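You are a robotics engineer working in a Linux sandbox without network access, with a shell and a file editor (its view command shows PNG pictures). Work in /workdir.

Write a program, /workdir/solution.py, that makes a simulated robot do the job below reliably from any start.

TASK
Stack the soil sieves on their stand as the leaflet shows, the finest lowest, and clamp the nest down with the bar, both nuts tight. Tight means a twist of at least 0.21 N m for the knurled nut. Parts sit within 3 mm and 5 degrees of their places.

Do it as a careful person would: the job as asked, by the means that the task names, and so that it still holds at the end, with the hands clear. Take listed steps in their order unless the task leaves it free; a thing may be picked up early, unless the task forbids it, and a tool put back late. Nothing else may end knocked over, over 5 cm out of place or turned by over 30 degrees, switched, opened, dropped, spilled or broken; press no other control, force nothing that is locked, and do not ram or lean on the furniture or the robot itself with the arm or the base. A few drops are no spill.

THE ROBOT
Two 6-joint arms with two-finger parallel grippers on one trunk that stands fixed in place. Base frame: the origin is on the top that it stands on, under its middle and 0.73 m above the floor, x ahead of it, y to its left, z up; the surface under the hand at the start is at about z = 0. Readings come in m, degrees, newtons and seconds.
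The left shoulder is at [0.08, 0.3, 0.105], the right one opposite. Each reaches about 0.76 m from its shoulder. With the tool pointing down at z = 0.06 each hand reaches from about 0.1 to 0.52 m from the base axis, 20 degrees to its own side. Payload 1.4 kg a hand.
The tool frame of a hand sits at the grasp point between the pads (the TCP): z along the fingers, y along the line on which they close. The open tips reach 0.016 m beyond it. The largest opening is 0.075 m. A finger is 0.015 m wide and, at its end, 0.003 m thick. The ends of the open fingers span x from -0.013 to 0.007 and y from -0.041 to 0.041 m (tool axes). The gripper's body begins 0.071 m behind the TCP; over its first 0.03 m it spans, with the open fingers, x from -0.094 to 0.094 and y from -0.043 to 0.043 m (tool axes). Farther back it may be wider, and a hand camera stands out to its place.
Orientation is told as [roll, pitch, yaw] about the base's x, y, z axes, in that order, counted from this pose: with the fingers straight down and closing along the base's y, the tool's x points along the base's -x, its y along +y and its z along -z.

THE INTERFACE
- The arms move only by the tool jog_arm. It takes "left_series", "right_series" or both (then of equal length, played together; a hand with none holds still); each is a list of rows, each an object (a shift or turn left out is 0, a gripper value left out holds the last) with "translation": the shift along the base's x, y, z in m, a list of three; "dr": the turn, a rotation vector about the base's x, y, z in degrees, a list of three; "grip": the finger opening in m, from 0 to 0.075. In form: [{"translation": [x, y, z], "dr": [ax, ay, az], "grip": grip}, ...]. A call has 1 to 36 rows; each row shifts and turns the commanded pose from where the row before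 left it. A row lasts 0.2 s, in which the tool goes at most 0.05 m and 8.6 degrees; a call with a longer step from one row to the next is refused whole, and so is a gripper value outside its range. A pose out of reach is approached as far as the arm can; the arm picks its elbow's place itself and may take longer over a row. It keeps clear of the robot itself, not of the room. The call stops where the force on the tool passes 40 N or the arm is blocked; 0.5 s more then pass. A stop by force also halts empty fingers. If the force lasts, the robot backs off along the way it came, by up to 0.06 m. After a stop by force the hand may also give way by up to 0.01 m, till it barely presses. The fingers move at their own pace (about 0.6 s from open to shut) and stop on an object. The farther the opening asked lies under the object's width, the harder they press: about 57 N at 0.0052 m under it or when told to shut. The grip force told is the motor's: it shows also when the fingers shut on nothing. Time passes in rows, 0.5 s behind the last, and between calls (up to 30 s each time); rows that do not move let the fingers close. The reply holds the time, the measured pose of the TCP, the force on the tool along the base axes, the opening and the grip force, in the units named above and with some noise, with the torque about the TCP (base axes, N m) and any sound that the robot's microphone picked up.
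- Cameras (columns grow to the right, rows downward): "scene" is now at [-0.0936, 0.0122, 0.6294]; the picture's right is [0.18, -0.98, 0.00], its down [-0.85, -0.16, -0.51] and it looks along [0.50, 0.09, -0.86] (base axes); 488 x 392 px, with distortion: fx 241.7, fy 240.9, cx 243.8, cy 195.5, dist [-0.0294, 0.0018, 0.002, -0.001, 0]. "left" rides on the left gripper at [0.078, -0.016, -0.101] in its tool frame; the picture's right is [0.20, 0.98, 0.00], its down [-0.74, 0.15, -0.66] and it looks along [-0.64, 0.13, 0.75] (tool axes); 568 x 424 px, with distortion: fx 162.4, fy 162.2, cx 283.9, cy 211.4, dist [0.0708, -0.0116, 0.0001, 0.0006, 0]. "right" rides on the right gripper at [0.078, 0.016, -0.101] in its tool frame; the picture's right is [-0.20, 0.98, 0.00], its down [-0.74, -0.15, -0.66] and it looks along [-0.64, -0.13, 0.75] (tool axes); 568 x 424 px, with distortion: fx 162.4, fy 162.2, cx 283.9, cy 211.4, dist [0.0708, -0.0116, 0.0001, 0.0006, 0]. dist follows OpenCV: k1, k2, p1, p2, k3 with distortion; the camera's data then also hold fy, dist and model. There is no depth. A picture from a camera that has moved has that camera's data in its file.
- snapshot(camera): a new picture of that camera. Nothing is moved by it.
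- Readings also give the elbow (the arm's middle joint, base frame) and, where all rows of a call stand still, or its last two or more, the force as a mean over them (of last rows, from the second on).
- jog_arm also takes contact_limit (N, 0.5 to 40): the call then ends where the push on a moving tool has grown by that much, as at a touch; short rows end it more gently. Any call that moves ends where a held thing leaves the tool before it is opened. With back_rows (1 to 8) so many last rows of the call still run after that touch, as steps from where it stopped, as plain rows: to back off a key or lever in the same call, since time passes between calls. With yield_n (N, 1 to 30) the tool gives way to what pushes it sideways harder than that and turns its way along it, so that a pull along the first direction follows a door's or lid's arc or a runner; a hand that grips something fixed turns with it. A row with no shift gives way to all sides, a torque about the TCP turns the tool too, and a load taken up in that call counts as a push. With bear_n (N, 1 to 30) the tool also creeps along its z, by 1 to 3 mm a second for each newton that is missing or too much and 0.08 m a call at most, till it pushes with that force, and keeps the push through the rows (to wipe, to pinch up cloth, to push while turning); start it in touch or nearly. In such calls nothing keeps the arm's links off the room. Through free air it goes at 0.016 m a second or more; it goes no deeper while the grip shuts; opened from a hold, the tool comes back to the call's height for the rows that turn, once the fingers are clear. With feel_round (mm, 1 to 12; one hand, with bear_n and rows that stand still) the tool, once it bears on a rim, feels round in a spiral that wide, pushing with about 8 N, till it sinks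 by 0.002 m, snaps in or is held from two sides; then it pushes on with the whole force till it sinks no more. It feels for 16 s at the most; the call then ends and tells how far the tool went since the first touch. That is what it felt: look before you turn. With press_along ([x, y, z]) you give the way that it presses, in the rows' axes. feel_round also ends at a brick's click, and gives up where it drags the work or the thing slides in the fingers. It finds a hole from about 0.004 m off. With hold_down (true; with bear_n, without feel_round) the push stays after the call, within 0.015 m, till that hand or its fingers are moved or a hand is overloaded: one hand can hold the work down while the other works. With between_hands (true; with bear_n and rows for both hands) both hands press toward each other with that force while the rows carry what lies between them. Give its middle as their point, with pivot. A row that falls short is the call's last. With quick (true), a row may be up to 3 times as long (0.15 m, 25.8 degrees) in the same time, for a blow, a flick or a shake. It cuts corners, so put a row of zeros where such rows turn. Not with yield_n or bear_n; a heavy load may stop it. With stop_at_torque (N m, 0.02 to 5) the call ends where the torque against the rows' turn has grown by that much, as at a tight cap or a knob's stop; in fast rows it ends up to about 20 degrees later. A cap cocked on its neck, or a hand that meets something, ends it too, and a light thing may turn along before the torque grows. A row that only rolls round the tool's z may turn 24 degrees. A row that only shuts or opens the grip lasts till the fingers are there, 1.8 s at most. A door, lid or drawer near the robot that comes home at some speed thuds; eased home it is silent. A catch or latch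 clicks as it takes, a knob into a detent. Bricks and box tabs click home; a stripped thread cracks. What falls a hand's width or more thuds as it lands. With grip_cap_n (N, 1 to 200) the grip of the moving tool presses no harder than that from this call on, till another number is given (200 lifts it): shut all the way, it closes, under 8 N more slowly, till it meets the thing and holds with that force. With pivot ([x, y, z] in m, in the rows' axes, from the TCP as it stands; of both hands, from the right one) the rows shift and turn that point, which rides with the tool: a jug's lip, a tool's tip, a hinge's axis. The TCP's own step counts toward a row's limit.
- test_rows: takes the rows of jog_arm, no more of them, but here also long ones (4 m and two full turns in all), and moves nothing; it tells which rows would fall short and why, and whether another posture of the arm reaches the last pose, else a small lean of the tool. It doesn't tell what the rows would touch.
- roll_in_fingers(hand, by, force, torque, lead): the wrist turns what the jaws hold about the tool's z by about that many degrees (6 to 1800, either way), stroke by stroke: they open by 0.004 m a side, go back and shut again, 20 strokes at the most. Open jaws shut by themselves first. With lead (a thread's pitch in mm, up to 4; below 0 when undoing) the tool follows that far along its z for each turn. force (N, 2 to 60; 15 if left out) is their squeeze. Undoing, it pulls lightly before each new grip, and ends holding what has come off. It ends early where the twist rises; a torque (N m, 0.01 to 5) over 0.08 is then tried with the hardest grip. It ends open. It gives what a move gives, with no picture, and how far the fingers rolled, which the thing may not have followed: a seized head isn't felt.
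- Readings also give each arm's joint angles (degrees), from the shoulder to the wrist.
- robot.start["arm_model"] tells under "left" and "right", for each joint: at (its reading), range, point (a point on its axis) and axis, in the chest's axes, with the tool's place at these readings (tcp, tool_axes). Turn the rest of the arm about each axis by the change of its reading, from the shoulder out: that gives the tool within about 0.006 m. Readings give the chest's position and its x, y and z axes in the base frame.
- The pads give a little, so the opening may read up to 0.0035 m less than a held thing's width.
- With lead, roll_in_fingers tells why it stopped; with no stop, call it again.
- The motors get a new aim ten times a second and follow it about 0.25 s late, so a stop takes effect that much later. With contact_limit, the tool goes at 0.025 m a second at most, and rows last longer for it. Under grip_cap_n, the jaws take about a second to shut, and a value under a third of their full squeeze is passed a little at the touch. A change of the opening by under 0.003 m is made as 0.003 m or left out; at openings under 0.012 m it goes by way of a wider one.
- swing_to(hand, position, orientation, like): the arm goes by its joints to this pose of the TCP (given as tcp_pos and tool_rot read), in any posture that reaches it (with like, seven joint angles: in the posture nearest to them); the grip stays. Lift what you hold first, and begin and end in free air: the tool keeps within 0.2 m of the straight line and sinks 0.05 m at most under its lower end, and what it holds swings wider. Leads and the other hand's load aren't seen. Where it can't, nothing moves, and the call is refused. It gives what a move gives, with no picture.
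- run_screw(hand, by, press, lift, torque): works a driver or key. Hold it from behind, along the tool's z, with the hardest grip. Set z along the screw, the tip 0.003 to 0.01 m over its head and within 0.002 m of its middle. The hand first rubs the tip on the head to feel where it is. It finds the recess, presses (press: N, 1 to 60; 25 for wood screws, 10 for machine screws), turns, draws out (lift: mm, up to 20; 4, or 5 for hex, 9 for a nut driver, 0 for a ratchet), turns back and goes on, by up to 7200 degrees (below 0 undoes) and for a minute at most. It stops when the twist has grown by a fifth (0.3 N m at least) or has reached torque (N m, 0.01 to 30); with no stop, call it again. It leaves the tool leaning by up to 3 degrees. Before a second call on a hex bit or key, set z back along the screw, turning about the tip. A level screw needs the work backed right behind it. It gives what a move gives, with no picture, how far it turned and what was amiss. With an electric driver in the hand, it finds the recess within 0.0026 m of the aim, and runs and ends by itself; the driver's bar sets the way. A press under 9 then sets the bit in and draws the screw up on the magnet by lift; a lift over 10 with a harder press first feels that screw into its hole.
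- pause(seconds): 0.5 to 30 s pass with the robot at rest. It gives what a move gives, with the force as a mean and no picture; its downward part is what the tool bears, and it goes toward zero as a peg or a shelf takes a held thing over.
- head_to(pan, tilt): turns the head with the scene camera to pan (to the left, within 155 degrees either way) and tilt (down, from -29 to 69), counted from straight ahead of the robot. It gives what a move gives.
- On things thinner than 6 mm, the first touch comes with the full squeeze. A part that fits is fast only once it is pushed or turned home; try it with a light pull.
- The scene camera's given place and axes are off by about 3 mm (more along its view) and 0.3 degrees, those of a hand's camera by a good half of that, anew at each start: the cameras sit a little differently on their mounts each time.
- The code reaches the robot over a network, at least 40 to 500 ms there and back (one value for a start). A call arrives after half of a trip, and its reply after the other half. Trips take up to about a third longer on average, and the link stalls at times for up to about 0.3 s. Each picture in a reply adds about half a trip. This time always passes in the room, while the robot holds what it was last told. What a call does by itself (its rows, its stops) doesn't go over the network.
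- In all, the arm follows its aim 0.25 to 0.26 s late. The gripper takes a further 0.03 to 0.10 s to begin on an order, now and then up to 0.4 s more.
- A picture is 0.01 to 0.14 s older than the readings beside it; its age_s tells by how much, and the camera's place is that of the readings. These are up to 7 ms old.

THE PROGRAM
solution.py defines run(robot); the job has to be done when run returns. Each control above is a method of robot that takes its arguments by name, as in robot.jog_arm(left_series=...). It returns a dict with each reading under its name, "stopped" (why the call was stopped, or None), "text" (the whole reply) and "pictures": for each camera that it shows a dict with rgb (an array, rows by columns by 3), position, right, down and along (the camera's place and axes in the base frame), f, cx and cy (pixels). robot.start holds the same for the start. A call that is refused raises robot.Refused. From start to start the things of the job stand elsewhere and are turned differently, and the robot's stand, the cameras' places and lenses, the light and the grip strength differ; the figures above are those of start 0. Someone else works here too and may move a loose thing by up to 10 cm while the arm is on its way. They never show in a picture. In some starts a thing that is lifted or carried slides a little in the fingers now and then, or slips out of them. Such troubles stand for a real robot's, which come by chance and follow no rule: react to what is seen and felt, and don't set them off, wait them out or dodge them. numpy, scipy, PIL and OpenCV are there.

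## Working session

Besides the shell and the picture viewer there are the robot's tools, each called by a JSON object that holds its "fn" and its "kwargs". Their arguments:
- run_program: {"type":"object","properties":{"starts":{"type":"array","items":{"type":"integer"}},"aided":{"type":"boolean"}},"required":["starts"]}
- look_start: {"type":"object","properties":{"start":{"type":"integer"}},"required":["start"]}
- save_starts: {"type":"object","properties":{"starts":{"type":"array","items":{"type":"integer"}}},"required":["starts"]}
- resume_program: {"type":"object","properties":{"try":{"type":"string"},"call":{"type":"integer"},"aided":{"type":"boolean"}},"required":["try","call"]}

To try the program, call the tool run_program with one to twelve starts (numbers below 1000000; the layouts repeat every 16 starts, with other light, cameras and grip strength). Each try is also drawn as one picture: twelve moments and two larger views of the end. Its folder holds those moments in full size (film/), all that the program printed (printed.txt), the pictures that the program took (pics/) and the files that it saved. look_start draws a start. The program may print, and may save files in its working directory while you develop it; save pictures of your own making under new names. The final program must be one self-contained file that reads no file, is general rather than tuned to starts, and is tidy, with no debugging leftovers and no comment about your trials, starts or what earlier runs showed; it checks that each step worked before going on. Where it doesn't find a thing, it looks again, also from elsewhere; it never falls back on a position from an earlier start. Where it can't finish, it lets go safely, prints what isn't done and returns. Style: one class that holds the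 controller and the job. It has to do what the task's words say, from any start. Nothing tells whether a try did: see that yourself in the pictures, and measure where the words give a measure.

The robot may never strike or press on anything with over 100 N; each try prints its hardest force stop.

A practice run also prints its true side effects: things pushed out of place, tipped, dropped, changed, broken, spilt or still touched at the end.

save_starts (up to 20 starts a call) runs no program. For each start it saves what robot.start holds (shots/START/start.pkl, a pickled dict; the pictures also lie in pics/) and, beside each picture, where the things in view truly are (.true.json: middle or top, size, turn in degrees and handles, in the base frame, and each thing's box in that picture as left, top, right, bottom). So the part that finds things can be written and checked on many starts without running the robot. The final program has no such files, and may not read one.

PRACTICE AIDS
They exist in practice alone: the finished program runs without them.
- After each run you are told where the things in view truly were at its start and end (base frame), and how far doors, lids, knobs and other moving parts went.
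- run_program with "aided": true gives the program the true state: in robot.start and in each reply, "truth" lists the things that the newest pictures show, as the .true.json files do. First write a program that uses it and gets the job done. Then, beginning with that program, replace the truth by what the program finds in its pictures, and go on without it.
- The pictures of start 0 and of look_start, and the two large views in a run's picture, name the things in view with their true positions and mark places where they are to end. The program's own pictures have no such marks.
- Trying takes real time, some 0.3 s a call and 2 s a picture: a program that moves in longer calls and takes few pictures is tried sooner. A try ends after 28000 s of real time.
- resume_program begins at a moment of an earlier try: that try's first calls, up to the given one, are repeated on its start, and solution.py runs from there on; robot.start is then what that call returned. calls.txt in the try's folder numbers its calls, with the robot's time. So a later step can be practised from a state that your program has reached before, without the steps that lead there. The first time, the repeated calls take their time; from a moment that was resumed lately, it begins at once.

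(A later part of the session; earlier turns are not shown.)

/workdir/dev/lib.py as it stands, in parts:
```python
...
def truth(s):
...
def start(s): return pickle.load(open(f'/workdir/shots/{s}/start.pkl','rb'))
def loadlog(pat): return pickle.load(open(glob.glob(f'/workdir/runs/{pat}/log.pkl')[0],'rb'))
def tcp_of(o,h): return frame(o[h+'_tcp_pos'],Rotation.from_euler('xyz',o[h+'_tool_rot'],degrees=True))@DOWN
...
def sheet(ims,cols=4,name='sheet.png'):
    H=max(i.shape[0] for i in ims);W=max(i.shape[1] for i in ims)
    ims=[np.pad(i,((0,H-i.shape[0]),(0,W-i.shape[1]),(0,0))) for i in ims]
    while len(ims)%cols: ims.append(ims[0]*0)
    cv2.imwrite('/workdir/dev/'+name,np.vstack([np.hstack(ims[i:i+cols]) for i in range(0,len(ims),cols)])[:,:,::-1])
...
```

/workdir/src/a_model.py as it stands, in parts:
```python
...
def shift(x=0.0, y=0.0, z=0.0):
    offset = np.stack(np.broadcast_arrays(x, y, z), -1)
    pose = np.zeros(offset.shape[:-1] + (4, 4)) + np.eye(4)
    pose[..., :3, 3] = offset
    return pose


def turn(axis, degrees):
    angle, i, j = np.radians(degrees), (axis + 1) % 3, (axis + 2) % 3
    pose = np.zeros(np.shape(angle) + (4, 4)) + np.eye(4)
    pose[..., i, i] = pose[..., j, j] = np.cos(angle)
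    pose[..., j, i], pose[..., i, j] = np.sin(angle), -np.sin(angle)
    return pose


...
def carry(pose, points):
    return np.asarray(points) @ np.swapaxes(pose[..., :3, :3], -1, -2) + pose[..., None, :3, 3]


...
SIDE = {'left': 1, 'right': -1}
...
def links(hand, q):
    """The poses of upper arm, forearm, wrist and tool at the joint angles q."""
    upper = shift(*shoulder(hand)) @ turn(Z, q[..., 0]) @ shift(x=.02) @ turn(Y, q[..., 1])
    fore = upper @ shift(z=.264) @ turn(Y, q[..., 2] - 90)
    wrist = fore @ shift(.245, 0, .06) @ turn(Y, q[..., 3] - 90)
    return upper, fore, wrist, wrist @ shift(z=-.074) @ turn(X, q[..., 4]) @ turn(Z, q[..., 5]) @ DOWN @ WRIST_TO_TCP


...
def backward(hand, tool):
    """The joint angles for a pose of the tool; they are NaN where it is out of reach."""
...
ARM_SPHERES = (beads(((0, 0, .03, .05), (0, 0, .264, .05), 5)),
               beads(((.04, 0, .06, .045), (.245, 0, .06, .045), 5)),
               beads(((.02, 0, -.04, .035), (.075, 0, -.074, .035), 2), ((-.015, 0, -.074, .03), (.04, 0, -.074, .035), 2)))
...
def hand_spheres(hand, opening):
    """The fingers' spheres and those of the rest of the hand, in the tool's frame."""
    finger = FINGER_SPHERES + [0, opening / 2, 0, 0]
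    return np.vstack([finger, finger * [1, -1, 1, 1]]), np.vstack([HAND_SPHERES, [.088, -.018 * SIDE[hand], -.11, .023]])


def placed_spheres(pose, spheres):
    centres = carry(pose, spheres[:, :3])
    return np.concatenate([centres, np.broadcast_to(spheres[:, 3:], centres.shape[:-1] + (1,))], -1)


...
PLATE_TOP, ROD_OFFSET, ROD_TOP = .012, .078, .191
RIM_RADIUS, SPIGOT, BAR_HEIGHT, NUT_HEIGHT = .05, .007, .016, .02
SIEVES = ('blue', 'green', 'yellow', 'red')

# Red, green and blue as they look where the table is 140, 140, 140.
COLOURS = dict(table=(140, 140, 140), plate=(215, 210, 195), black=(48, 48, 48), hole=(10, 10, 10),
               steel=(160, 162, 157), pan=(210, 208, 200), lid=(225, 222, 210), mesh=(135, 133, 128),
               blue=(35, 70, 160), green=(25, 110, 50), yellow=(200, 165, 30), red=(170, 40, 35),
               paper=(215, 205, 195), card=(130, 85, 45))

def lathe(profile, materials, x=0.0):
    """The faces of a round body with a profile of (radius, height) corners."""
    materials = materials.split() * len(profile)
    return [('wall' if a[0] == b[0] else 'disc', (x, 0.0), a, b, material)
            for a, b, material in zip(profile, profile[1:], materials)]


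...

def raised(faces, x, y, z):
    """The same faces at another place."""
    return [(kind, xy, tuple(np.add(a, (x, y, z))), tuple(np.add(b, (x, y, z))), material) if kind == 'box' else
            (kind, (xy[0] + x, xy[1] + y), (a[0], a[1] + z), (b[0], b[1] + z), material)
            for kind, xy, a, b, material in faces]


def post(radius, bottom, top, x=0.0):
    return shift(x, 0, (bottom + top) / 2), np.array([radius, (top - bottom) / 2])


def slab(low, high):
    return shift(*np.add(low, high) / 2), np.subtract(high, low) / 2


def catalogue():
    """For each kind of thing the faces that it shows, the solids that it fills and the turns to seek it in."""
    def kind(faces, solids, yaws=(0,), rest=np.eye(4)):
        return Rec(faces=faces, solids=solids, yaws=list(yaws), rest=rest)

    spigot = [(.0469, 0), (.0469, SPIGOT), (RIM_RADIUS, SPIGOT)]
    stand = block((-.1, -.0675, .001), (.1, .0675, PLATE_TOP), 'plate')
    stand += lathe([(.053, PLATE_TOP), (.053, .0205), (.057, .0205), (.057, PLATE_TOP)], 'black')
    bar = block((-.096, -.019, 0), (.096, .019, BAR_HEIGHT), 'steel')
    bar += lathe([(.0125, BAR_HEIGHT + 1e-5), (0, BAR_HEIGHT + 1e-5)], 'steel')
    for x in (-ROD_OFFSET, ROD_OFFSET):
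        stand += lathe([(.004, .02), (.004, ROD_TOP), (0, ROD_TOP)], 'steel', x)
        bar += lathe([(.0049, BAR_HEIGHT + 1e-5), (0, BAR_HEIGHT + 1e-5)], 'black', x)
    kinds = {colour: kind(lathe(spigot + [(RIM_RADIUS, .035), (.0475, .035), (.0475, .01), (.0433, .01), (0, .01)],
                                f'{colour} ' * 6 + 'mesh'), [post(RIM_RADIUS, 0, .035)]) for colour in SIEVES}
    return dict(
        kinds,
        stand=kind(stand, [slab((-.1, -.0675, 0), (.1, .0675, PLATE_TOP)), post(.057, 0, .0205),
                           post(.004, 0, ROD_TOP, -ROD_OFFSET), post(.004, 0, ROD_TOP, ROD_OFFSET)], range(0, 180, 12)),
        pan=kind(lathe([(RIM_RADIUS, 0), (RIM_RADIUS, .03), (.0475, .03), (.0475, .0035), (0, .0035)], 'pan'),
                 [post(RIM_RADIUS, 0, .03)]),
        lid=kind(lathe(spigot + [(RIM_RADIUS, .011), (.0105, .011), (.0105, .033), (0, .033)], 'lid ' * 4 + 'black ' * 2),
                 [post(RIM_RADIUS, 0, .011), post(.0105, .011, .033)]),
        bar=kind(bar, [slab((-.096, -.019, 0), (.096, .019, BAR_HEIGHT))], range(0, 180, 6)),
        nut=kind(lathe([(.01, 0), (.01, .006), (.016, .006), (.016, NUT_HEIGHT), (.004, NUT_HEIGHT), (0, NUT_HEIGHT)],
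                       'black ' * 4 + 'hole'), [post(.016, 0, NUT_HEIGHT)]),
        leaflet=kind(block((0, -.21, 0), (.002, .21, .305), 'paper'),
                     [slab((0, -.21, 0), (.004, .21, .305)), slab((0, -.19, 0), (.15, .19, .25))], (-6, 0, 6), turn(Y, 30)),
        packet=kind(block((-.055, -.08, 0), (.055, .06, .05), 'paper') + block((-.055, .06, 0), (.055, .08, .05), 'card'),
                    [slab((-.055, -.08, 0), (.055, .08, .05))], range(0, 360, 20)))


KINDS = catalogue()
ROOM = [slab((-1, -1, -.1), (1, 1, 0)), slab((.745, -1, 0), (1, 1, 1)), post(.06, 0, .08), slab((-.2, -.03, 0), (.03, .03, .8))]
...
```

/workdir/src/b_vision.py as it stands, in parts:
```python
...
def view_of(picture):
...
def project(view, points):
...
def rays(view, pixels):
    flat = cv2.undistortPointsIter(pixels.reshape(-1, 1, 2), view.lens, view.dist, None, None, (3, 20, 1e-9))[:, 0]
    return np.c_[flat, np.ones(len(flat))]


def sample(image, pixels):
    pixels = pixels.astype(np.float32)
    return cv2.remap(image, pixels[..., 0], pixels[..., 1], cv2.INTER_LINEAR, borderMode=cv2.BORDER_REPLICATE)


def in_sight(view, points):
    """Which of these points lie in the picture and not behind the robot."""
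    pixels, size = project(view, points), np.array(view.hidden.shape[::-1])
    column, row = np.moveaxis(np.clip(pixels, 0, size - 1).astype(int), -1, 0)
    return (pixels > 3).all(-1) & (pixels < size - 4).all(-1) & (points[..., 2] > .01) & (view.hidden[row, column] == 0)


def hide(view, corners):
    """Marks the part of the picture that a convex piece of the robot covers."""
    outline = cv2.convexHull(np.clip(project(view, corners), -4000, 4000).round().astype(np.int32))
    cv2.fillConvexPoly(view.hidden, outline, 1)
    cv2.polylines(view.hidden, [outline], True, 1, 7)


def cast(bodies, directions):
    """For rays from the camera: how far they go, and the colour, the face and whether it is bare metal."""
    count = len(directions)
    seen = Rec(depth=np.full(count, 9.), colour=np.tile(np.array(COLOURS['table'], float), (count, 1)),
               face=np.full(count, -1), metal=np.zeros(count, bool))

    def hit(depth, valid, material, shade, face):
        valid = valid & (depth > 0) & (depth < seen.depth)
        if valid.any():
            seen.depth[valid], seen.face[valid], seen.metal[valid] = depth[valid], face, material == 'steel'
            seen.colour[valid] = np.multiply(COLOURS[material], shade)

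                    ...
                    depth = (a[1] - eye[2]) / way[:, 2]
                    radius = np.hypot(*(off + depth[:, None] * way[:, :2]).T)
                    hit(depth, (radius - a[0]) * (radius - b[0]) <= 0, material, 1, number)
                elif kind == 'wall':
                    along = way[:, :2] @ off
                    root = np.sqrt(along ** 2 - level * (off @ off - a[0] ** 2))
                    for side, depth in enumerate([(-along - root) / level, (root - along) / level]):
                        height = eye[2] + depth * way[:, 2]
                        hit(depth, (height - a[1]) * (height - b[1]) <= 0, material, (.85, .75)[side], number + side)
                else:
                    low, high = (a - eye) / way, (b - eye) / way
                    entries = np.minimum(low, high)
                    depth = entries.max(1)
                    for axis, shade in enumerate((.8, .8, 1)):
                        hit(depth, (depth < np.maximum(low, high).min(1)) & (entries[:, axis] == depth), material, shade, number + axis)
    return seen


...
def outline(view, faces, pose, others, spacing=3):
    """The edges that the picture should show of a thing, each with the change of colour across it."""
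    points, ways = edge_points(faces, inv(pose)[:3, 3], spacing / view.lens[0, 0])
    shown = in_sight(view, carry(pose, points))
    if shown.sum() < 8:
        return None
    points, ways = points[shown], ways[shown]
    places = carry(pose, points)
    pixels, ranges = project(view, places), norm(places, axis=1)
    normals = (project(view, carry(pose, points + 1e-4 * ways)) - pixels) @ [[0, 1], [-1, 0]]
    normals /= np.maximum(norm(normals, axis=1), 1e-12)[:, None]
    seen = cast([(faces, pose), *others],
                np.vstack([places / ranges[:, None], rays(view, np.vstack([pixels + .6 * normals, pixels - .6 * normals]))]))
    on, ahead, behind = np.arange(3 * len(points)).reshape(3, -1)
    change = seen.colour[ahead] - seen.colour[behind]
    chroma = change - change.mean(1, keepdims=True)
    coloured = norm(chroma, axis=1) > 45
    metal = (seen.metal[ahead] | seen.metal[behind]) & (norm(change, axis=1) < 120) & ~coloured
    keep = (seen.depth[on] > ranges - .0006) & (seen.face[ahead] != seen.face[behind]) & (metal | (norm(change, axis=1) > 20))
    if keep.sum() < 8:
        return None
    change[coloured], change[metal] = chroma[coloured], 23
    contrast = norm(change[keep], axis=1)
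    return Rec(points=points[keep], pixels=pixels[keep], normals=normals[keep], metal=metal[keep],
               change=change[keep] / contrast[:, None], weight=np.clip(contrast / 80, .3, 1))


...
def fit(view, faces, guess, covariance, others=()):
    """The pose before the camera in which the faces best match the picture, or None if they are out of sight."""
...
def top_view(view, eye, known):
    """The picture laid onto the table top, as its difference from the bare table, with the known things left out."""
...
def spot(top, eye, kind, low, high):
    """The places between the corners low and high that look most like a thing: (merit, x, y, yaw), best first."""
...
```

View /workdir/dev/sheet.png

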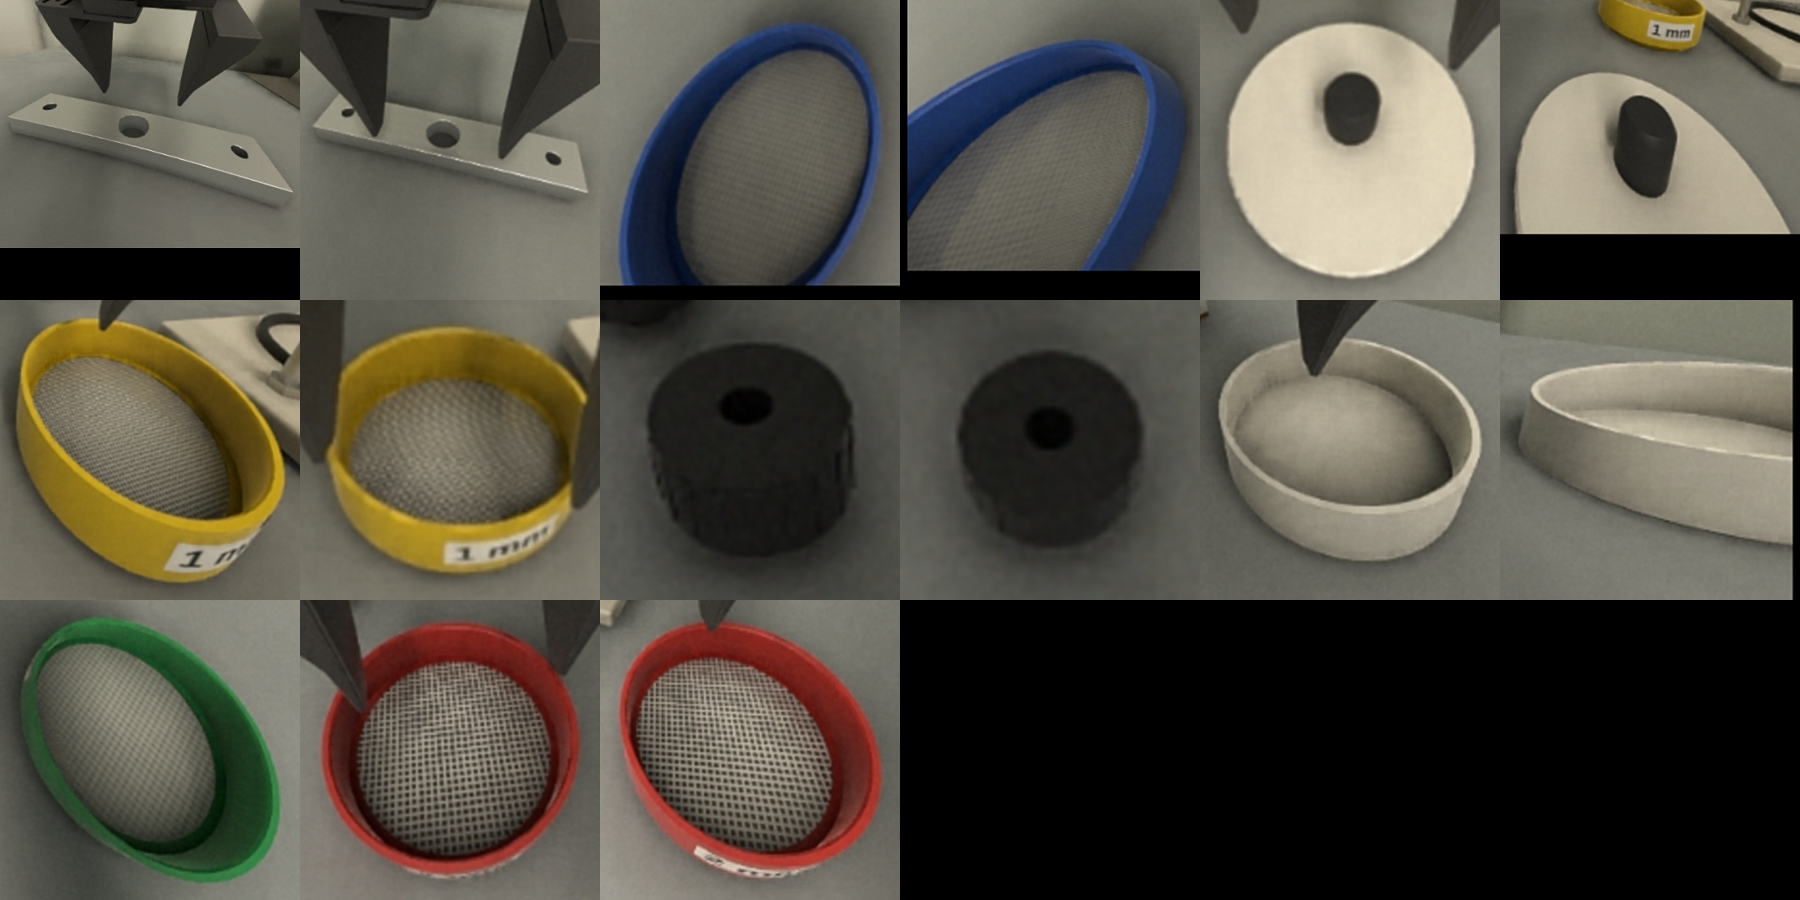

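```bash
cd /workdir/src; python3 - <<'E'
import re
s=open('a_model.py').read()
a=s.index("# Red, green and blue as they look");b=s.index("def raised(")
s=s[:a]+'''# Red, green and blue as they look where the table is 140, 140, 140; the fourth number marks bare metal.
TABLE, BLACK, STEEL, MESH = np.array([(140, 140, 140, 0), (50, 50, 50, 0), (158, 158, 153, 1), (122, 118, 113, 0)])
PLATE, WHITE, PAPER, CARD = np.array([(197, 189, 178, 0), (215, 208, 200, 0), (250, 246, 245, 0), (125, 95, 65, 0)])
PAINT = dict(zip(SIEVES, np.array([(50, 76, 145, 0), (48, 110, 66, 0), (196, 165, 45, 0), (175, 56, 50, 0)])))


def lathe(profile, colours, x=0.0):
    """The faces of a round body with a profile of (radius, height) corners."""
    return [('wall' if a[0] == b[0] else 'disc', (x, 0.0), a, b, colour) for a, b, colour in zip(profile, profile[1:], colours)]


def block(low, high, colour):
    return [('box', (0.0, 0.0), low, high, colour)]


'''+s[b:]
s=s.replace("z))), material) if","z))), colour) if").replace("b[1] + z), material)","b[1] + z), colour)").replace("for kind, xy, a, b, material in faces]","for kind, xy, a, b, colour in faces]")
a=s.index("    spigot = [(.0469");b=s.index("KINDS = catalogue()")
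s=s[:a]+'''    spigot = [(.0469, 0), (.0469, SPIGOT), (RIM_RADIUS, SPIGOT)]
    stand = block((-.1, -.0675, .001), (.1, .0675, PLATE_TOP), PLATE)
    stand += lathe([(.053, PLATE_TOP), (.053, .0205), (.057, .0205), (.057, PLATE_TOP)], [BLACK * 1.2] * 3)
    bar = block((-.096, -.019, 0), (.096, .019, BAR_HEIGHT), STEEL)
    bar += lathe([(.0125, BAR_HEIGHT + 1e-5), (0, BAR_HEIGHT + 1e-5)], [STEEL * .5])
    for x in (-ROD_OFFSET, ROD_OFFSET):
        stand += lathe([(.004, .02), (.004, ROD_TOP), (0, ROD_TOP)], [STEEL] * 2, x)
        bar += lathe([(.0049, BAR_HEIGHT + 1e-5), (0, BAR_HEIGHT + 1e-5)], [BLACK], x)
    sieve = spigot + [(RIM_RADIUS, .035), (.0475, .035), (.0475, .01), (.0433, .01), (0, .01)]
    return dict(
        {name: kind(lathe(sieve, [.6 * paint, .6 * paint, paint, paint, paint, .5 * paint, MESH]), [post(RIM_RADIUS, 0, .035)])
         for name, paint in PAINT.items()},
        stand=kind(stand, [slab((-.1, -.0675, 0), (.1, .0675, PLATE_TOP)), post(.057, 0, .0205),
                           post(.004, 0, ROD_TOP, -ROD_OFFSET), post(.004, 0, ROD_TOP, ROD_OFFSET)], range(0, 180, 12)),
        pan=kind(lathe([(RIM_RADIUS, 0), (RIM_RADIUS, .03), (.0475, .03), (.0475, .0035), (0, .0035)],
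                       [.95 * WHITE, WHITE, 1.05 * WHITE, .86 * WHITE]), [post(RIM_RADIUS, 0, .03)]),
        lid=kind(lathe(spigot + [(RIM_RADIUS, .011), (.0105, .011), (.0105, .033), (0, .033)],
                       [.6 * WHITE, .6 * WHITE, .9 * WHITE, WHITE, BLACK, BLACK]), [post(RIM_RADIUS, 0, .011), post(.0105, .011, .033)]),
        bar=kind(bar, [slab((-.096, -.019, 0), (.096, .019, BAR_HEIGHT))], range(0, 180, 6)),
        nut=kind(lathe([(.01, 0), (.01, .006), (.016, .006), (.016, NUT_HEIGHT), (.004, NUT_HEIGHT), (0, NUT_HEIGHT)],
                       [.9 * BLACK] * 4 + [.2 * BLACK]), [post(.016, 0, NUT_HEIGHT)]),
        leaflet=kind(block((0, -.21, 0), (.002, .21, .305), PAPER),
                     [slab((0, -.21, 0), (.004, .21, .305)), slab((0, -.19, 0), (.15, .19, .25))], (-6, 0, 6), turn(Y, 30)),
        packet=kind(block((-.055, -.08, 0), (.055, .06, .05), WHITE) + block((-.055, .06, 0), (.055, .08, .05), CARD),
                    [slab((-.055, -.08, 0), (.055, .08, .05))], range(0, 360, 20)))


'''+s[b:]
open('a_model.py','w').write(s)
s=open('b_vision.py').read()
s=s.replace("np.tile(np.array(COLOURS['table'], float), (count, 1))","np.zeros((count, 3)) + TABLE[:3]")
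s=s.replace("def hit(depth, valid, material, shade, face)","def hit(depth, valid, colour, shade, face)").replace("material == 'steel'","colour[3] > 0").replace("np.multiply(COLOURS[material], shade)","shade * colour[:3]").replace("material","colour")
s=s.replace("(.85, .75)[side]","(.85, .7)[side]").replace("enumerate((.8, .8, 1))","enumerate((.78, .78, 1))").replace("COLOURS['table']","TABLE[:3]")
s=s.replace("change[coloured], change[metal] = chroma[coloured], 23","change[coloured], change[metal] = (chroma + .5 * (change - chroma))[coloured], 23")
open('b_vision.py','w').write(s)
E
cd ../dev; OMP_NUM_THREADS=1 python3 t.py | grep score
cat > det.py <<'E'
from lib import *
from collections import defaultdict
acc=defaultdict(list)
def sv(st):
    v=view_of(st['pictures']['scene']);eye=v.pose;o=st.get('last',st)
    for h in SIDE:
        q=backward(h,tcp_of(o,h))
        L=links(h,q);S=np.vstack([placed_spheres(a,b) for a,b in zip(L,[*ARM_SPHERES,np.vstack(hand_spheres(h,.075))])])
        for c in S:
            p=carry(inv(eye),c[None,:3]);uv=project(v,p)[0];cv2.circle(v.hidden,tuple(uv.astype(int).tolist()),int(v.lens[0,0]*c[3]/p[0,2]*1.15+6),1,-1)
    for pose,size in ROOM[2:]:
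        hide(v,carry(inv(eye)@pose,list(product(*[(-a,min(a,.0) if a>.3 else a) for a in size[[0,-2,-1]]]))))
    return v
cases=[(s,loadlog(f'006_start{s}')[119][2]) for s in(2,9,13)]+[(s,start(s)) for s in (0,4,7,8,12,17,19,21,30,31)]
for s,st in cases:
    v=sv(st);eye=v.pose;TR=truth(s);known=[];print('--',s)
    for n in ('leaflet','stand','packet','lid',*SIEVES,'pan','nut','bar'):
        t=time.time();top=top_view(v,eye,known);k=KINDS[n]
        c=spot(top,eye,k,(.02,-.69),(.72,.67));out=[];bar=0
        for m,x,y,yaw in c:
            d=min([norm(W[:2,3]-[x,y]) for a,W in TR if a==n],default=9)
            G=inv(eye)@shift(x,y)@turn(Z,yaw)@k.rest
            A=np.kron(np.eye(2),inv(eye)[:3,:3]);f=fit(v,k.faces,G,A@np.diag([.005**2,.005**2,.002**2,.005**2,.005**2,.1**2])@A.T,known)
            out.append('%s%.2f/%.2f,%d (%d)'%('*' if d<.02 else ' ',m,f.score if f else -1,f.evidence if f else 0,d*1000))
        print('%8s'%n,' '.join(out),'%.1fs'%(time.time()-t))
        known+=[(k.faces,inv(eye)@W@k.rest) for a,W in TR if a==n]
E
OMP_NUM_THREADS=1 python3 det.py
```

```text
score bar 3 [  0.76 131.12] [ 0.75 97.23]
score blue 3 [  0.72 138.48] [  0.63 109.65]
score green 2 [  0.56 150.95] [ 0.51 95.24]
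score lid 6 [  0.89 121.45] [ 0.83 79.  ]
score nut 5 [ 0.92 51.58] [ 0.79 37.58]
score pan 2 [  0.72 175.58] [  0.69 123.46]
score red 4 [  0.7  300.67] [  0.67 265.56]
score yellow 4 [  0.66 219.71] [  0.62 177.25]
-- 2
 leaflet *0.72/0.85,118 (0)  0.70/0.85,118 (28)  0.68/0.56,118 (43) 4.6s
   stand *0.83/0.82,147 (5)  0.51/0.27,180 (173)  0.46/0.21,134 (139) 10.4s
  packet  0.78/0.26,43 (1246)  0.74/0.03,56 (1245) *0.71/0.56,66 (16) 10.8s
     lid *0.97/0.94,65 (0)  0.54/0.47,53 (453)  0.44/0.19,51 (59) 0.5s
    blue *0.90/0.79,77 (3)  0.77/0.80,38 (880)  0.73/0.11,88 (91) 0.5s
   green *0.85/0.86,36 (3)  0.74/0.64,83 (361)  0.62/0.10,45 (353) 0.5s
  yellow *0.84/0.63,92 (1)  0.74/0.61,101 (488)  0.57/0.05,68 (219) 0.5s
     red *0.92/0.78,94 (1)  0.62/0.22,38 (80)  0.58/0.07,51 (538) 0.6s
     pan *0.86/0.71,44 (4)  0.73/0.03,20 (1019)  0.69/0.07,26 (956) 0.5s
     nut *0.99/0.82,19 (3) *0.98/0.80,21 (1)  0.86/0.15,18 (906) 0.4s
     bar *0.82/0.88,56 (3)  0.64/0.57,28 (395)  0.63/0.30,31 (356) 15.6s
-- 9
 leaflet *0.72/0.84,139 (4)  0.70/0.56,138 (42)  0.69/0.82,139 (33) 4.4s
   stand *0.86/0.86,229 (5)  0.46/0.21,186 (170)  0.46/0.26,143 (631) 10.7s
  packet *0.73/0.47,77 (5)  0.72/0.02,66 (1239)  0.69/0.08,37 (1243) 12.0s
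     lid  0.62/0.41,64 (364)  0.44/0.10,23 (718)  0.42/0.00,49 (926) 0.5s
    blue *0.91/0.79,91 (5)  0.76/0.13,78 (91)  0.68/0.78,91 (32) 0.6s
   green  0.71/0.59,97 (231)  0.66/0.11,61 (789)  0.59/0.10,58 (227) 0.6s
  yellow *0.83/0.66,103 (5)  0.73/0.68,116 (419)  0.63/0.21,61 (88) 0.6s
     red *0.90/0.82,110 (5)  0.61/0.02,103 (536)  0.57/0.15,61 (92) 0.6s
     pan *0.83/0.65,69 (2)  0.75/0.03,22 (944)  0.74/0.05,31 (964) 0.6s
     nut *0.99/0.91,22 (5)  0.86/0.16,17 (337)  0.81/0.21,12 (954) 0.4s
     bar *0.70/0.85,61 (6)  0.67/0.37,44 (306)  0.66/0.36,26 (813) 17.2s
-- 13
 leaflet *0.74/0.86,136 (4)  0.70/0.83,136 (34)  0.68/0.54,134 (70) 4.5s
   stand *0.87/0.82,218 (3)  0.64/0.11,214 (295)  0.60/0.04,230 (325) 10.6s
  packet *0.74/0.51,79 (13)  0.69/0.39,83 (34)  0.68/0.31,76 (43) 10.5s
     lid *0.96/0.91,66 (1)  0.62/0.44,63 (458)  0.57/0.00,49 (237) 0.5s
    blue  0.84/0.56,96 (766) *0.83/0.79,52 (4)  0.68/0.10,80 (748) 0.5s
   green *0.93/0.73,87 (3)  0.69/0.63,97 (175)  0.61/0.21,24 (1044) 0.5s
  yellow *0.83/0.64,102 (2)  0.76/0.65,116 (416)  0.62/0.20,75 (88) 0.5s
     red *0.93/0.78,108 (2)  0.56/0.01,49 (204)  0.54/0.23,26 (875) 0.5s
     pan *0.83/0.66,71 (3)  0.71/0.00,75 (472)  0.67/0.00,93 (401) 0.5s
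     nut *0.99/0.93,21 (2) *0.99/0.92,21 (1)  0.87/0.12,23 (931) 0.4s
     bar *0.73/0.82,59 (2)  0.63/0.37,40 (277)  0.63/0.73,24 (331) 15.5s
-- 0
 leaflet *0.68/0.90,107 (4)  0.63/0.68,92 (50)  0.63/0.55,131 (76) 4.5s
   stand *0.92/0.82,212 (3)  0.46/0.23,167 (259)  0.46/0.12,112 (308) 9.9s
  packet  0.63/0.38,28 (826)  0.60/0.25,26 (800)  0.52/0.23,34 (774) 9.9s
     lid *0.97/0.92,69 (2)  0.54/0.38,63 (456)  0.53/0.39,29 (60) 0.4s
    blue *0.82/0.71,46 (2)  0.75/0.12,85 (880)  0.72/0.05,89 (880) 0.5s
   green  0.82/0.26,77 (715)  0.79/0.15,77 (84)  0.76/0.63,43 (31) 0.5s
  yellow  0.76/0.77,70 (521) *0.75/0.61,84 (2)  0.65/0.10,102 (85) 0.5s
     red *0.89/0.84,65 (3)  0.70/0.05,85 (287)  0.64/0.05,62 (470) 0.5s
     pan *0.88/0.60,66 (0)  0.39/0.17,73 (42)  0.37/0.08,63 (54) 0.5s
     nut *0.94/0.68,22 (5) *0.93/0.81,21 (7)  0.81/0.04,13 (204) 0.3s
     bar  0.64/0.46,34 (507)  0.64/0.36,42 (474)  0.61/0.50,39 (337) 14.9s
-- 4
 leaflet *0.71/0.80,146 (10)  0.68/0.46,148 (25)  0.66/0.54,145 (66) 4.4s
   stand *0.89/0.82,219 (15)  0.44/0.27,170 (118)  0.44/0.25,242 (29) 9.9s
  packet  0.68/0.37,79 (27)  0.67/0.30,74 (70)  0.66/0.22,74 (33) 10.1s
     lid *0.89/0.95,46 (6)  0.50/0.46,59 (665)  0.38/0.22,42 (62) 0.5s
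    blue *0.87/0.80,113 (7)  0.70/0.06,105 (89)  0.70/0.11,75 (86) 0.5s
   green  0.75/0.66,95 (221)  0.64/0.07,79 (715)  0.64/0.13,59 (835) 0.5s
  yellow *0.86/0.69,112 (6)  0.73/0.61,113 (417)  0.64/0.20,53 (93) 0.5s
     red *0.91/0.81,104 (14)  0.64/0.08,112 (80)  0.58/0.04,86 (592) 0.6s
     pan  0.77/0.60,38 (20)  0.73/0.28,37 (56)  0.39/0.05,64 (223) 0.5s
     nut *0.94/0.85,16 (17)  0.80/0.26,22 (813)  0.79/0.02,16 (770) 0.4s
     bar *0.61/0.80,57 (9)  0.56/0.27,37 (785)  0.55/0.10,35 (183) 15.1s
-- 7
 leaflet *0.70/0.93,99 (3)  0.66/0.74,84 (62)  0.65/0.33,87 (108) 4.5s
   stand *0.86/0.80,201 (8)  0.43/0.23,49 (726)  0.43/0.38,43 (712) 9.8s
  packet *0.63/0.59,49 (15)  0.57/0.17,40 (730)  0.55/0.52,49 (27) 10.3s
     lid  0.45/0.42,58 (417) *0.19/0.96,12 (6)  0.18/0.21,59 (377) 0.4s
    blue  0.78/0.58,67 (769)  0.74/0.06,89 (261)  0.69/0.12,59 (336) 0.5s
   green *0.85/0.65,64 (3)  0.79/0.14,80 (528)  0.69/0.14,56 (437) 0.5s
  yellow  0.69/0.11,94 (91)  0.59/0.12,69 (219) *0.56/0.67,22 (4) 0.5s
     red  0.70/0.11,90 (388)  0.64/0.12,61 (294)  0.57/0.00,69 (380) 0.5s
     pan *0.80/0.58,61 (3)  0.31/0.53,61 (31)  0.24/0.11,61 (48) 0.5s
     nut *0.99/0.80,19 (4) *0.97/0.71,22 (5)  0.80/0.19,19 (482) 0.3s
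     bar  0.63/0.60,21 (433)  0.61/0.37,55 (613)  0.59/0.40,39 (493) 14.9s
-- 8
 leaflet *0.72/0.87,121 (7)  0.66/0.38,123 (34)  0.66/0.55,121 (68) 4.3s
   stand *0.85/0.83,182 (6)  0.45/0.19,213 (198)  0.43/0.14,142 (249) 9.8s
  packet  0.60/0.15,19 (1268)  0.58/0.01,18 (1255)  0.58/0.00,14 (1263) 10.1s
     lid *0.97/0.91,64 (4)  0.56/0.38,55 (471)  0.43/0.03,20 (550) 0.5s
    blue  0.76/0.08,86 (89)  0.73/0.05,81 (67)  0.71/0.10,44 (41) 0.5s
   green  0.74/0.56,83 (193)  0.68/0.05,70 (84)  0.68/0.12,53 (747) 0.5s
  yellow *0.84/0.60,94 (3)  0.77/0.55,102 (428)  0.61/0.12,73 (94) 0.5s
     red *0.93/0.72,95 (6)  0.61/0.03,83 (552)  0.61/0.01,86 (184) 0.6s
     pan *0.88/0.64,44 (8)  0.75/0.01,21 (944)  0.73/0.06,27 (914) 0.5s
     nut *0.97/0.59,16 (5)  0.80/-1.00,0 (258)  0.78/0.08,18 (180) 0.4s
     bar  0.57/0.33,56 (333)  0.55/0.30,55 (304)  0.53/0.06,16 (90) 16.4s
-- 12
 leaflet *0.75/0.90,105 (4)  0.71/0.72,87 (68)  0.68/0.53,119 (55) 4.4s
   stand *0.88/0.80,188 (5)  0.39/0.35,108 (156)  0.38/0.21,189 (73) 10.2s
  packet  0.48/0.18,39 (424)  0.47/0.27,41 (723)  0.46/0.26,46 (759) 10.7s
     lid *0.90/0.92,62 (4)  0.34/0.37,50 (578)  0.27/0.21,10 (788) 0.4s
    blue  0.76/0.65,50 (813)  0.71/0.07,50 (801)  0.69/0.09,81 (751) 0.5s
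   green *0.83/0.76,48 (11)  0.73/0.09,48 (162)  0.72/0.10,73 (88) 0.5s
  yellow *0.83/0.56,84 (4)  0.75/0.71,60 (459)  0.66/0.56,81 (21) 0.5s
     red *0.87/0.82,55 (6)  0.65/0.07,53 (349)  0.65/0.00,60 (338) 0.5s
     pan *0.66/0.64,32 (10)  0.41/0.26,33 (35)  0.24/0.01,37 (1053) 0.5s
     nut *0.99/0.70,20 (4) *0.91/0.59,15 (8)  0.84/0.14,17 (268) 0.4s
     bar  0.66/0.44,34 (514)  0.63/0.37,37 (466)  0.58/0.37,31 (243) 15.6s
-- 17
 leaflet *0.66/0.94,104 (13)  0.64/0.52,131 (86)  0.63/0.60,119 (52) 4.2s
   stand *0.90/0.82,225 (9)  0.47/0.23,58 (282)  0.43/0.16,210 (58) 9.2s
  packet  0.51/0.18,25 (1024)  0.49/0.20,31 (477)  0.49/0.19,52 (1041) 10.2s
     lid *0.80/0.96,30 (5)  0.38/0.14,72 (52)  0.35/0.12,63 (51) 0.4s
    blue *0.80/0.69,58 (3)  0.79/0.10,92 (88)  0.71/0.45,82 (709) 0.5s
   green  0.77/0.63,73 (224)  0.67/0.23,82 (255)  0.66/0.02,64 (886) 0.5s
  yellow *0.86/0.66,103 (5)  0.62/0.61,89 (514)  0.57/0.67,102 (29) 0.5s
     red *0.80/0.79,82 (7)  0.64/0.11,79 (85)  0.62/0.17,90 (166) 0.5s
     pan  0.27/0.20,15 (961)  0.25/0.13,12 (988)  0.17/0.11,88 (522) 0.5s
     nut  0.82/0.12,16 (321) *0.81/-1.00,0 (9)  0.77/0.12,21 (170) 0.4s
     bar *0.78/0.86,70 (6)  0.58/0.44,33 (456)  0.54/0.06,12 (409) 15.9s
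-- 19
 leaflet *0.73/0.87,132 (3)  0.69/0.84,132 (33)  0.68/0.53,130 (59) 4.5s
   stand *0.82/0.83,160 (4)  0.46/0.28,137 (178)  0.42/0.13,106 (151) 9.8s
  packet  0.51/0.27,29 (440)  0.48/0.23,30 (985)  0.48/0.28,39 (167) 10.5s
     lid *0.94/0.94,49 (0)  0.51/0.44,60 (419)  0.36/0.14,64 (57) 0.4s
    blue *0.92/0.83,90 (2)  0.72/0.15,95 (588)  0.69/0.10,80 (629) 0.5s
   green  0.75/0.56,92 (181)  0.73/0.15,88 (122)  0.71/0.13,76 (189) 0.5s
  yellow *0.87/0.72,100 (2)  0.75/0.73,112 (438)  0.61/0.22,68 (84) 0.5s
     red *0.93/0.82,105 (3)  0.66/0.14,96 (203)  0.63/0.09,83 (288) 0.5s
     pan *0.79/0.61,63 (2)  0.49/-1.00,0 (887)  0.39/0.19,67 (32) 0.5s
     nut *0.91/0.97,21 (5)  0.85/0.10,14 (200)  0.78/0.19,22 (194) 0.3s
     bar  0.67/0.58,27 (319)  0.65/0.51,36 (479)  0.59/0.37,38 (263) 14.9s
-- 21
 leaflet *0.72/0.80,145 (3)  0.68/0.81,145 (25)  0.66/0.53,144 (56) 4.0s
   stand *0.82/0.78,227 (7)  0.47/0.42,27 (705)  0.44/0.42,13 (629) 9.4s
  packet  0.53/0.61,9 (30)  0.49/0.26,13 (58)  0.49/-1.00,0 (92) 9.5s
     lid *0.98/0.91,69 (7)  0.30/0.06,25 (490)  0.11/0.28,15 (923) 0.4s
    blue  0.81/0.59,74 (721)  0.74/0.04,78 (105)  0.70/0.14,78 (764) 0.5s
   green *0.88/0.73,68 (5)  0.75/0.16,70 (90)  0.73/0.54,77 (199) 0.5s
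  yellow *0.84/0.64,106 (8)  0.78/0.75,96 (425)  0.66/0.11,68 (96) 0.5s
     red *0.93/0.81,90 (3)  0.66/0.04,82 (440)  0.63/0.27,30 (924) 0.5s
     pan  0.19/0.17,23 (1065)  0.16/0.03,87 (210)  0.15/0.54,71 (563) 0.5s
     nut  0.79/-1.00,0 (827)  0.78/0.17,18 (87)  0.78/0.05,20 (821) 0.3s
     bar  0.63/0.36,33 (636)  0.61/0.11,10 (888)  0.59/0.26,29 (867) 15.4s
-- 30
 leaflet *0.72/0.84,119 (2)  0.71/0.86,120 (29)  0.69/0.54,118 (44) 4.4s
   stand *0.87/0.81,187 (5)  0.46/0.21,185 (29)  0.44/0.30,136 (676) 9.6s
  packet  0.75/0.46,63 (24)  0.72/0.28,62 (26)  0.71/0.31,62 (58) 9.8s
     lid  0.42/0.43,54 (452)  0.41/0.31,19 (728)  0.36/0.36,16 (768) 0.4s
    blue *0.88/0.82,78 (4)  0.73/0.54,85 (543)  0.66/0.72,26 (823) 0.5s
   green  0.81/0.73,76 (310) *0.72/0.79,25 (8)  0.57/0.43,82 (603) 0.5s
  yellow *0.88/0.68,99 (2)  0.72/0.68,93 (352)  0.57/0.27,45 (89) 0.5s
     red *0.91/0.81,86 (4)  0.60/0.09,89 (85)  0.58/0.15,56 (88) 0.5s
     pan *0.73/0.71,37 (18)  0.60/-1.00,0 (964)  0.43/0.03,25 (986) 0.5s
     nut *0.98/0.86,23 (5)  0.86/0.37,17 (1078)  0.68/0.00,16 (724) 0.4s
     bar *0.73/0.87,43 (3)  0.62/0.38,35 (201)  0.59/0.44,28 (309) 15.8s
-- 31
 leaflet *0.70/0.90,106 (8)  0.68/0.55,127 (54)  0.64/0.45,127 (127) 4.7s
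   stand *0.91/0.82,190 (11)  0.43/0.26,38 (296)  0.43/0.24,177 (78) 10.4s
  packet  0.51/0.21,25 (511)  0.49/0.26,30 (462)  0.45/0.26,44 (275) 10.2s
     lid *0.70/0.96,18 (7)  0.38/0.35,20 (497)  0.38/0.12,57 (55) 0.4s
    blue *0.89/0.75,86 (7)  0.72/0.42,81 (429)  0.70/0.15,87 (539) 0.5s
   green  0.79/0.61,73 (324)  0.72/0.17,84 (292) *0.71/0.82,24 (8) 0.5s
  yellow *0.86/0.66,104 (6)  0.68/0.64,87 (375)  0.56/0.04,81 (257) 0.5s
     red *0.87/0.75,84 (11)  0.70/0.15,95 (95)  0.65/0.14,89 (185) 0.5s
     pan  0.47/-1.00,0 (21)  0.22/0.01,80 (671)  0.22/-1.00,0 (60) 0.4s
     nut *0.91/0.83,21 (7)  0.80/0.20,21 (659)  0.74/0.33,12 (854) 0.3s
     bar  0.67/0.27,31 (592) *0.59/0.85,61 (8)  0.58/0.00,16 (168) 15.7s
```

```bash
cd /workdir/dev; cat > t.py <<'E'
from lib import *
ims=[];ims2=[]
for s in (0,1,4,7,8,12,14,31,23):
    st=start(s);p=st['pictures']['scene'];v=view_of(p);ims.append(p['rgb'])
sheet(ims,3)
E
python3 t.py
```

```text
(no output)
```

View /workdir/dev/sheet.png

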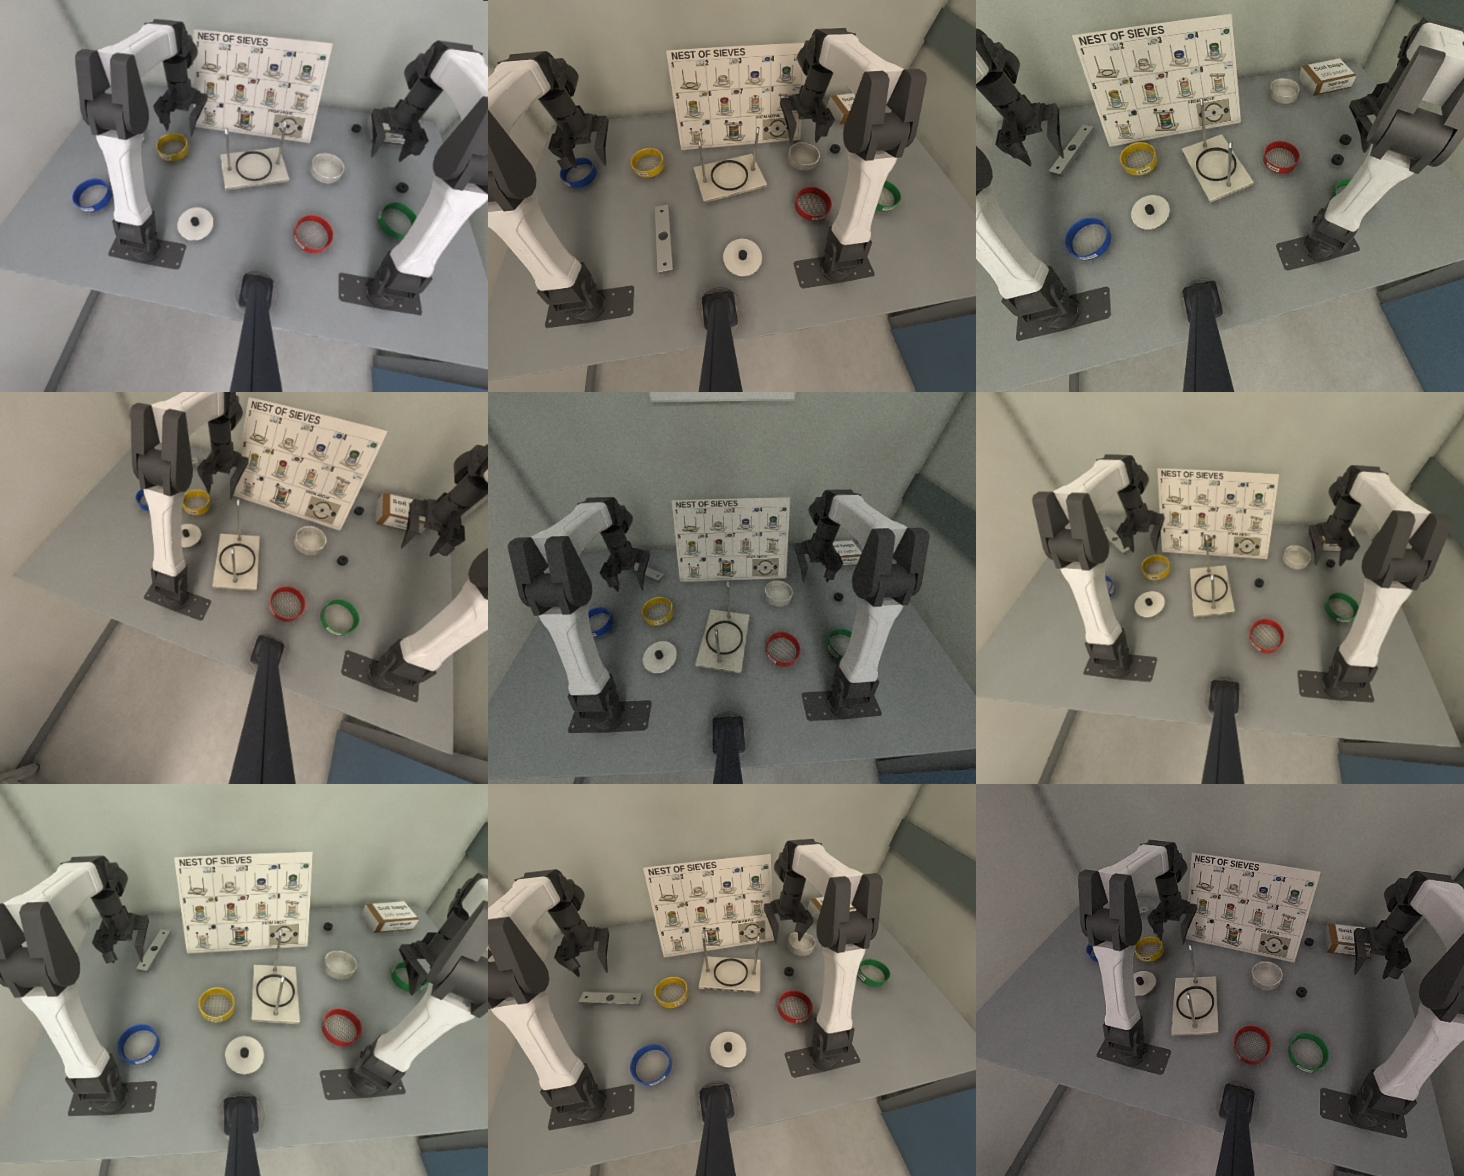

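```bash
cd /workdir/dev; cat > t.py <<'E'
from lib import *
def on(v,uv,ax,c):
    d=rays(v,np.array(uv,float))@v.pose[:3,:3].T;o=v.pose[:3,3]
    return (o+d*((c-o[ax])/d[:,ax])[:,None]).round(3).tolist()
v=view_of(loadlog('006_start2')[119][2]['pictures']['scene'])
h=lambda a:np.array(a)/2-.25
print('2 left corner',on(v,h([(165,255),(5,30)]),0,.75),'skirt',on(v,h([(228,660),(203,780)]),2,-.73),'right corner',on(v,h([(775,240),(945,5)]),0,.75))
print('rear',on(v,h([(745,650),(975,622),(775,783)]),2,-.73))
ims=[]
for s in (1,7,0,8,14,23,2,12):
    v=view_of(start(s)['pictures']['scene'])
    Y_,Z_=np.meshgrid(np.arange(1.2,-1.2,-.005),np.arange(.6,-.1,-.005));P=np.stack([0*Y_+.75,Y_,Z_],-1);Pc=carry(inv(v.pose),P)
    im=(sample(v.fine,project(v,Pc))*in_sight(v,Pc)[...,None]).astype(np.uint8)
    for y in range(0,480,20): im[-8:,y]=(255,255,0) if y%120 else (255,0,0)
    ims.append(cv2.resize(im,None,fx=1.5,fy=1.5))
sheet(ims,2)
E
python3 t.py
```

```text
2 left corner [[0.75, 0.695, -0.023], [0.75, 0.678, 0.41]] skirt [[-0.045, 0.7, -0.73], [-0.298, 0.7, -0.73]] right corner [[0.75, -0.771, -0.049], [0.75, -0.8, 0.42]]
rear [[-0.108, -0.712, -0.73], [-0.096, -1.418, -0.73], [-0.39, -0.685, -0.73]]
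```

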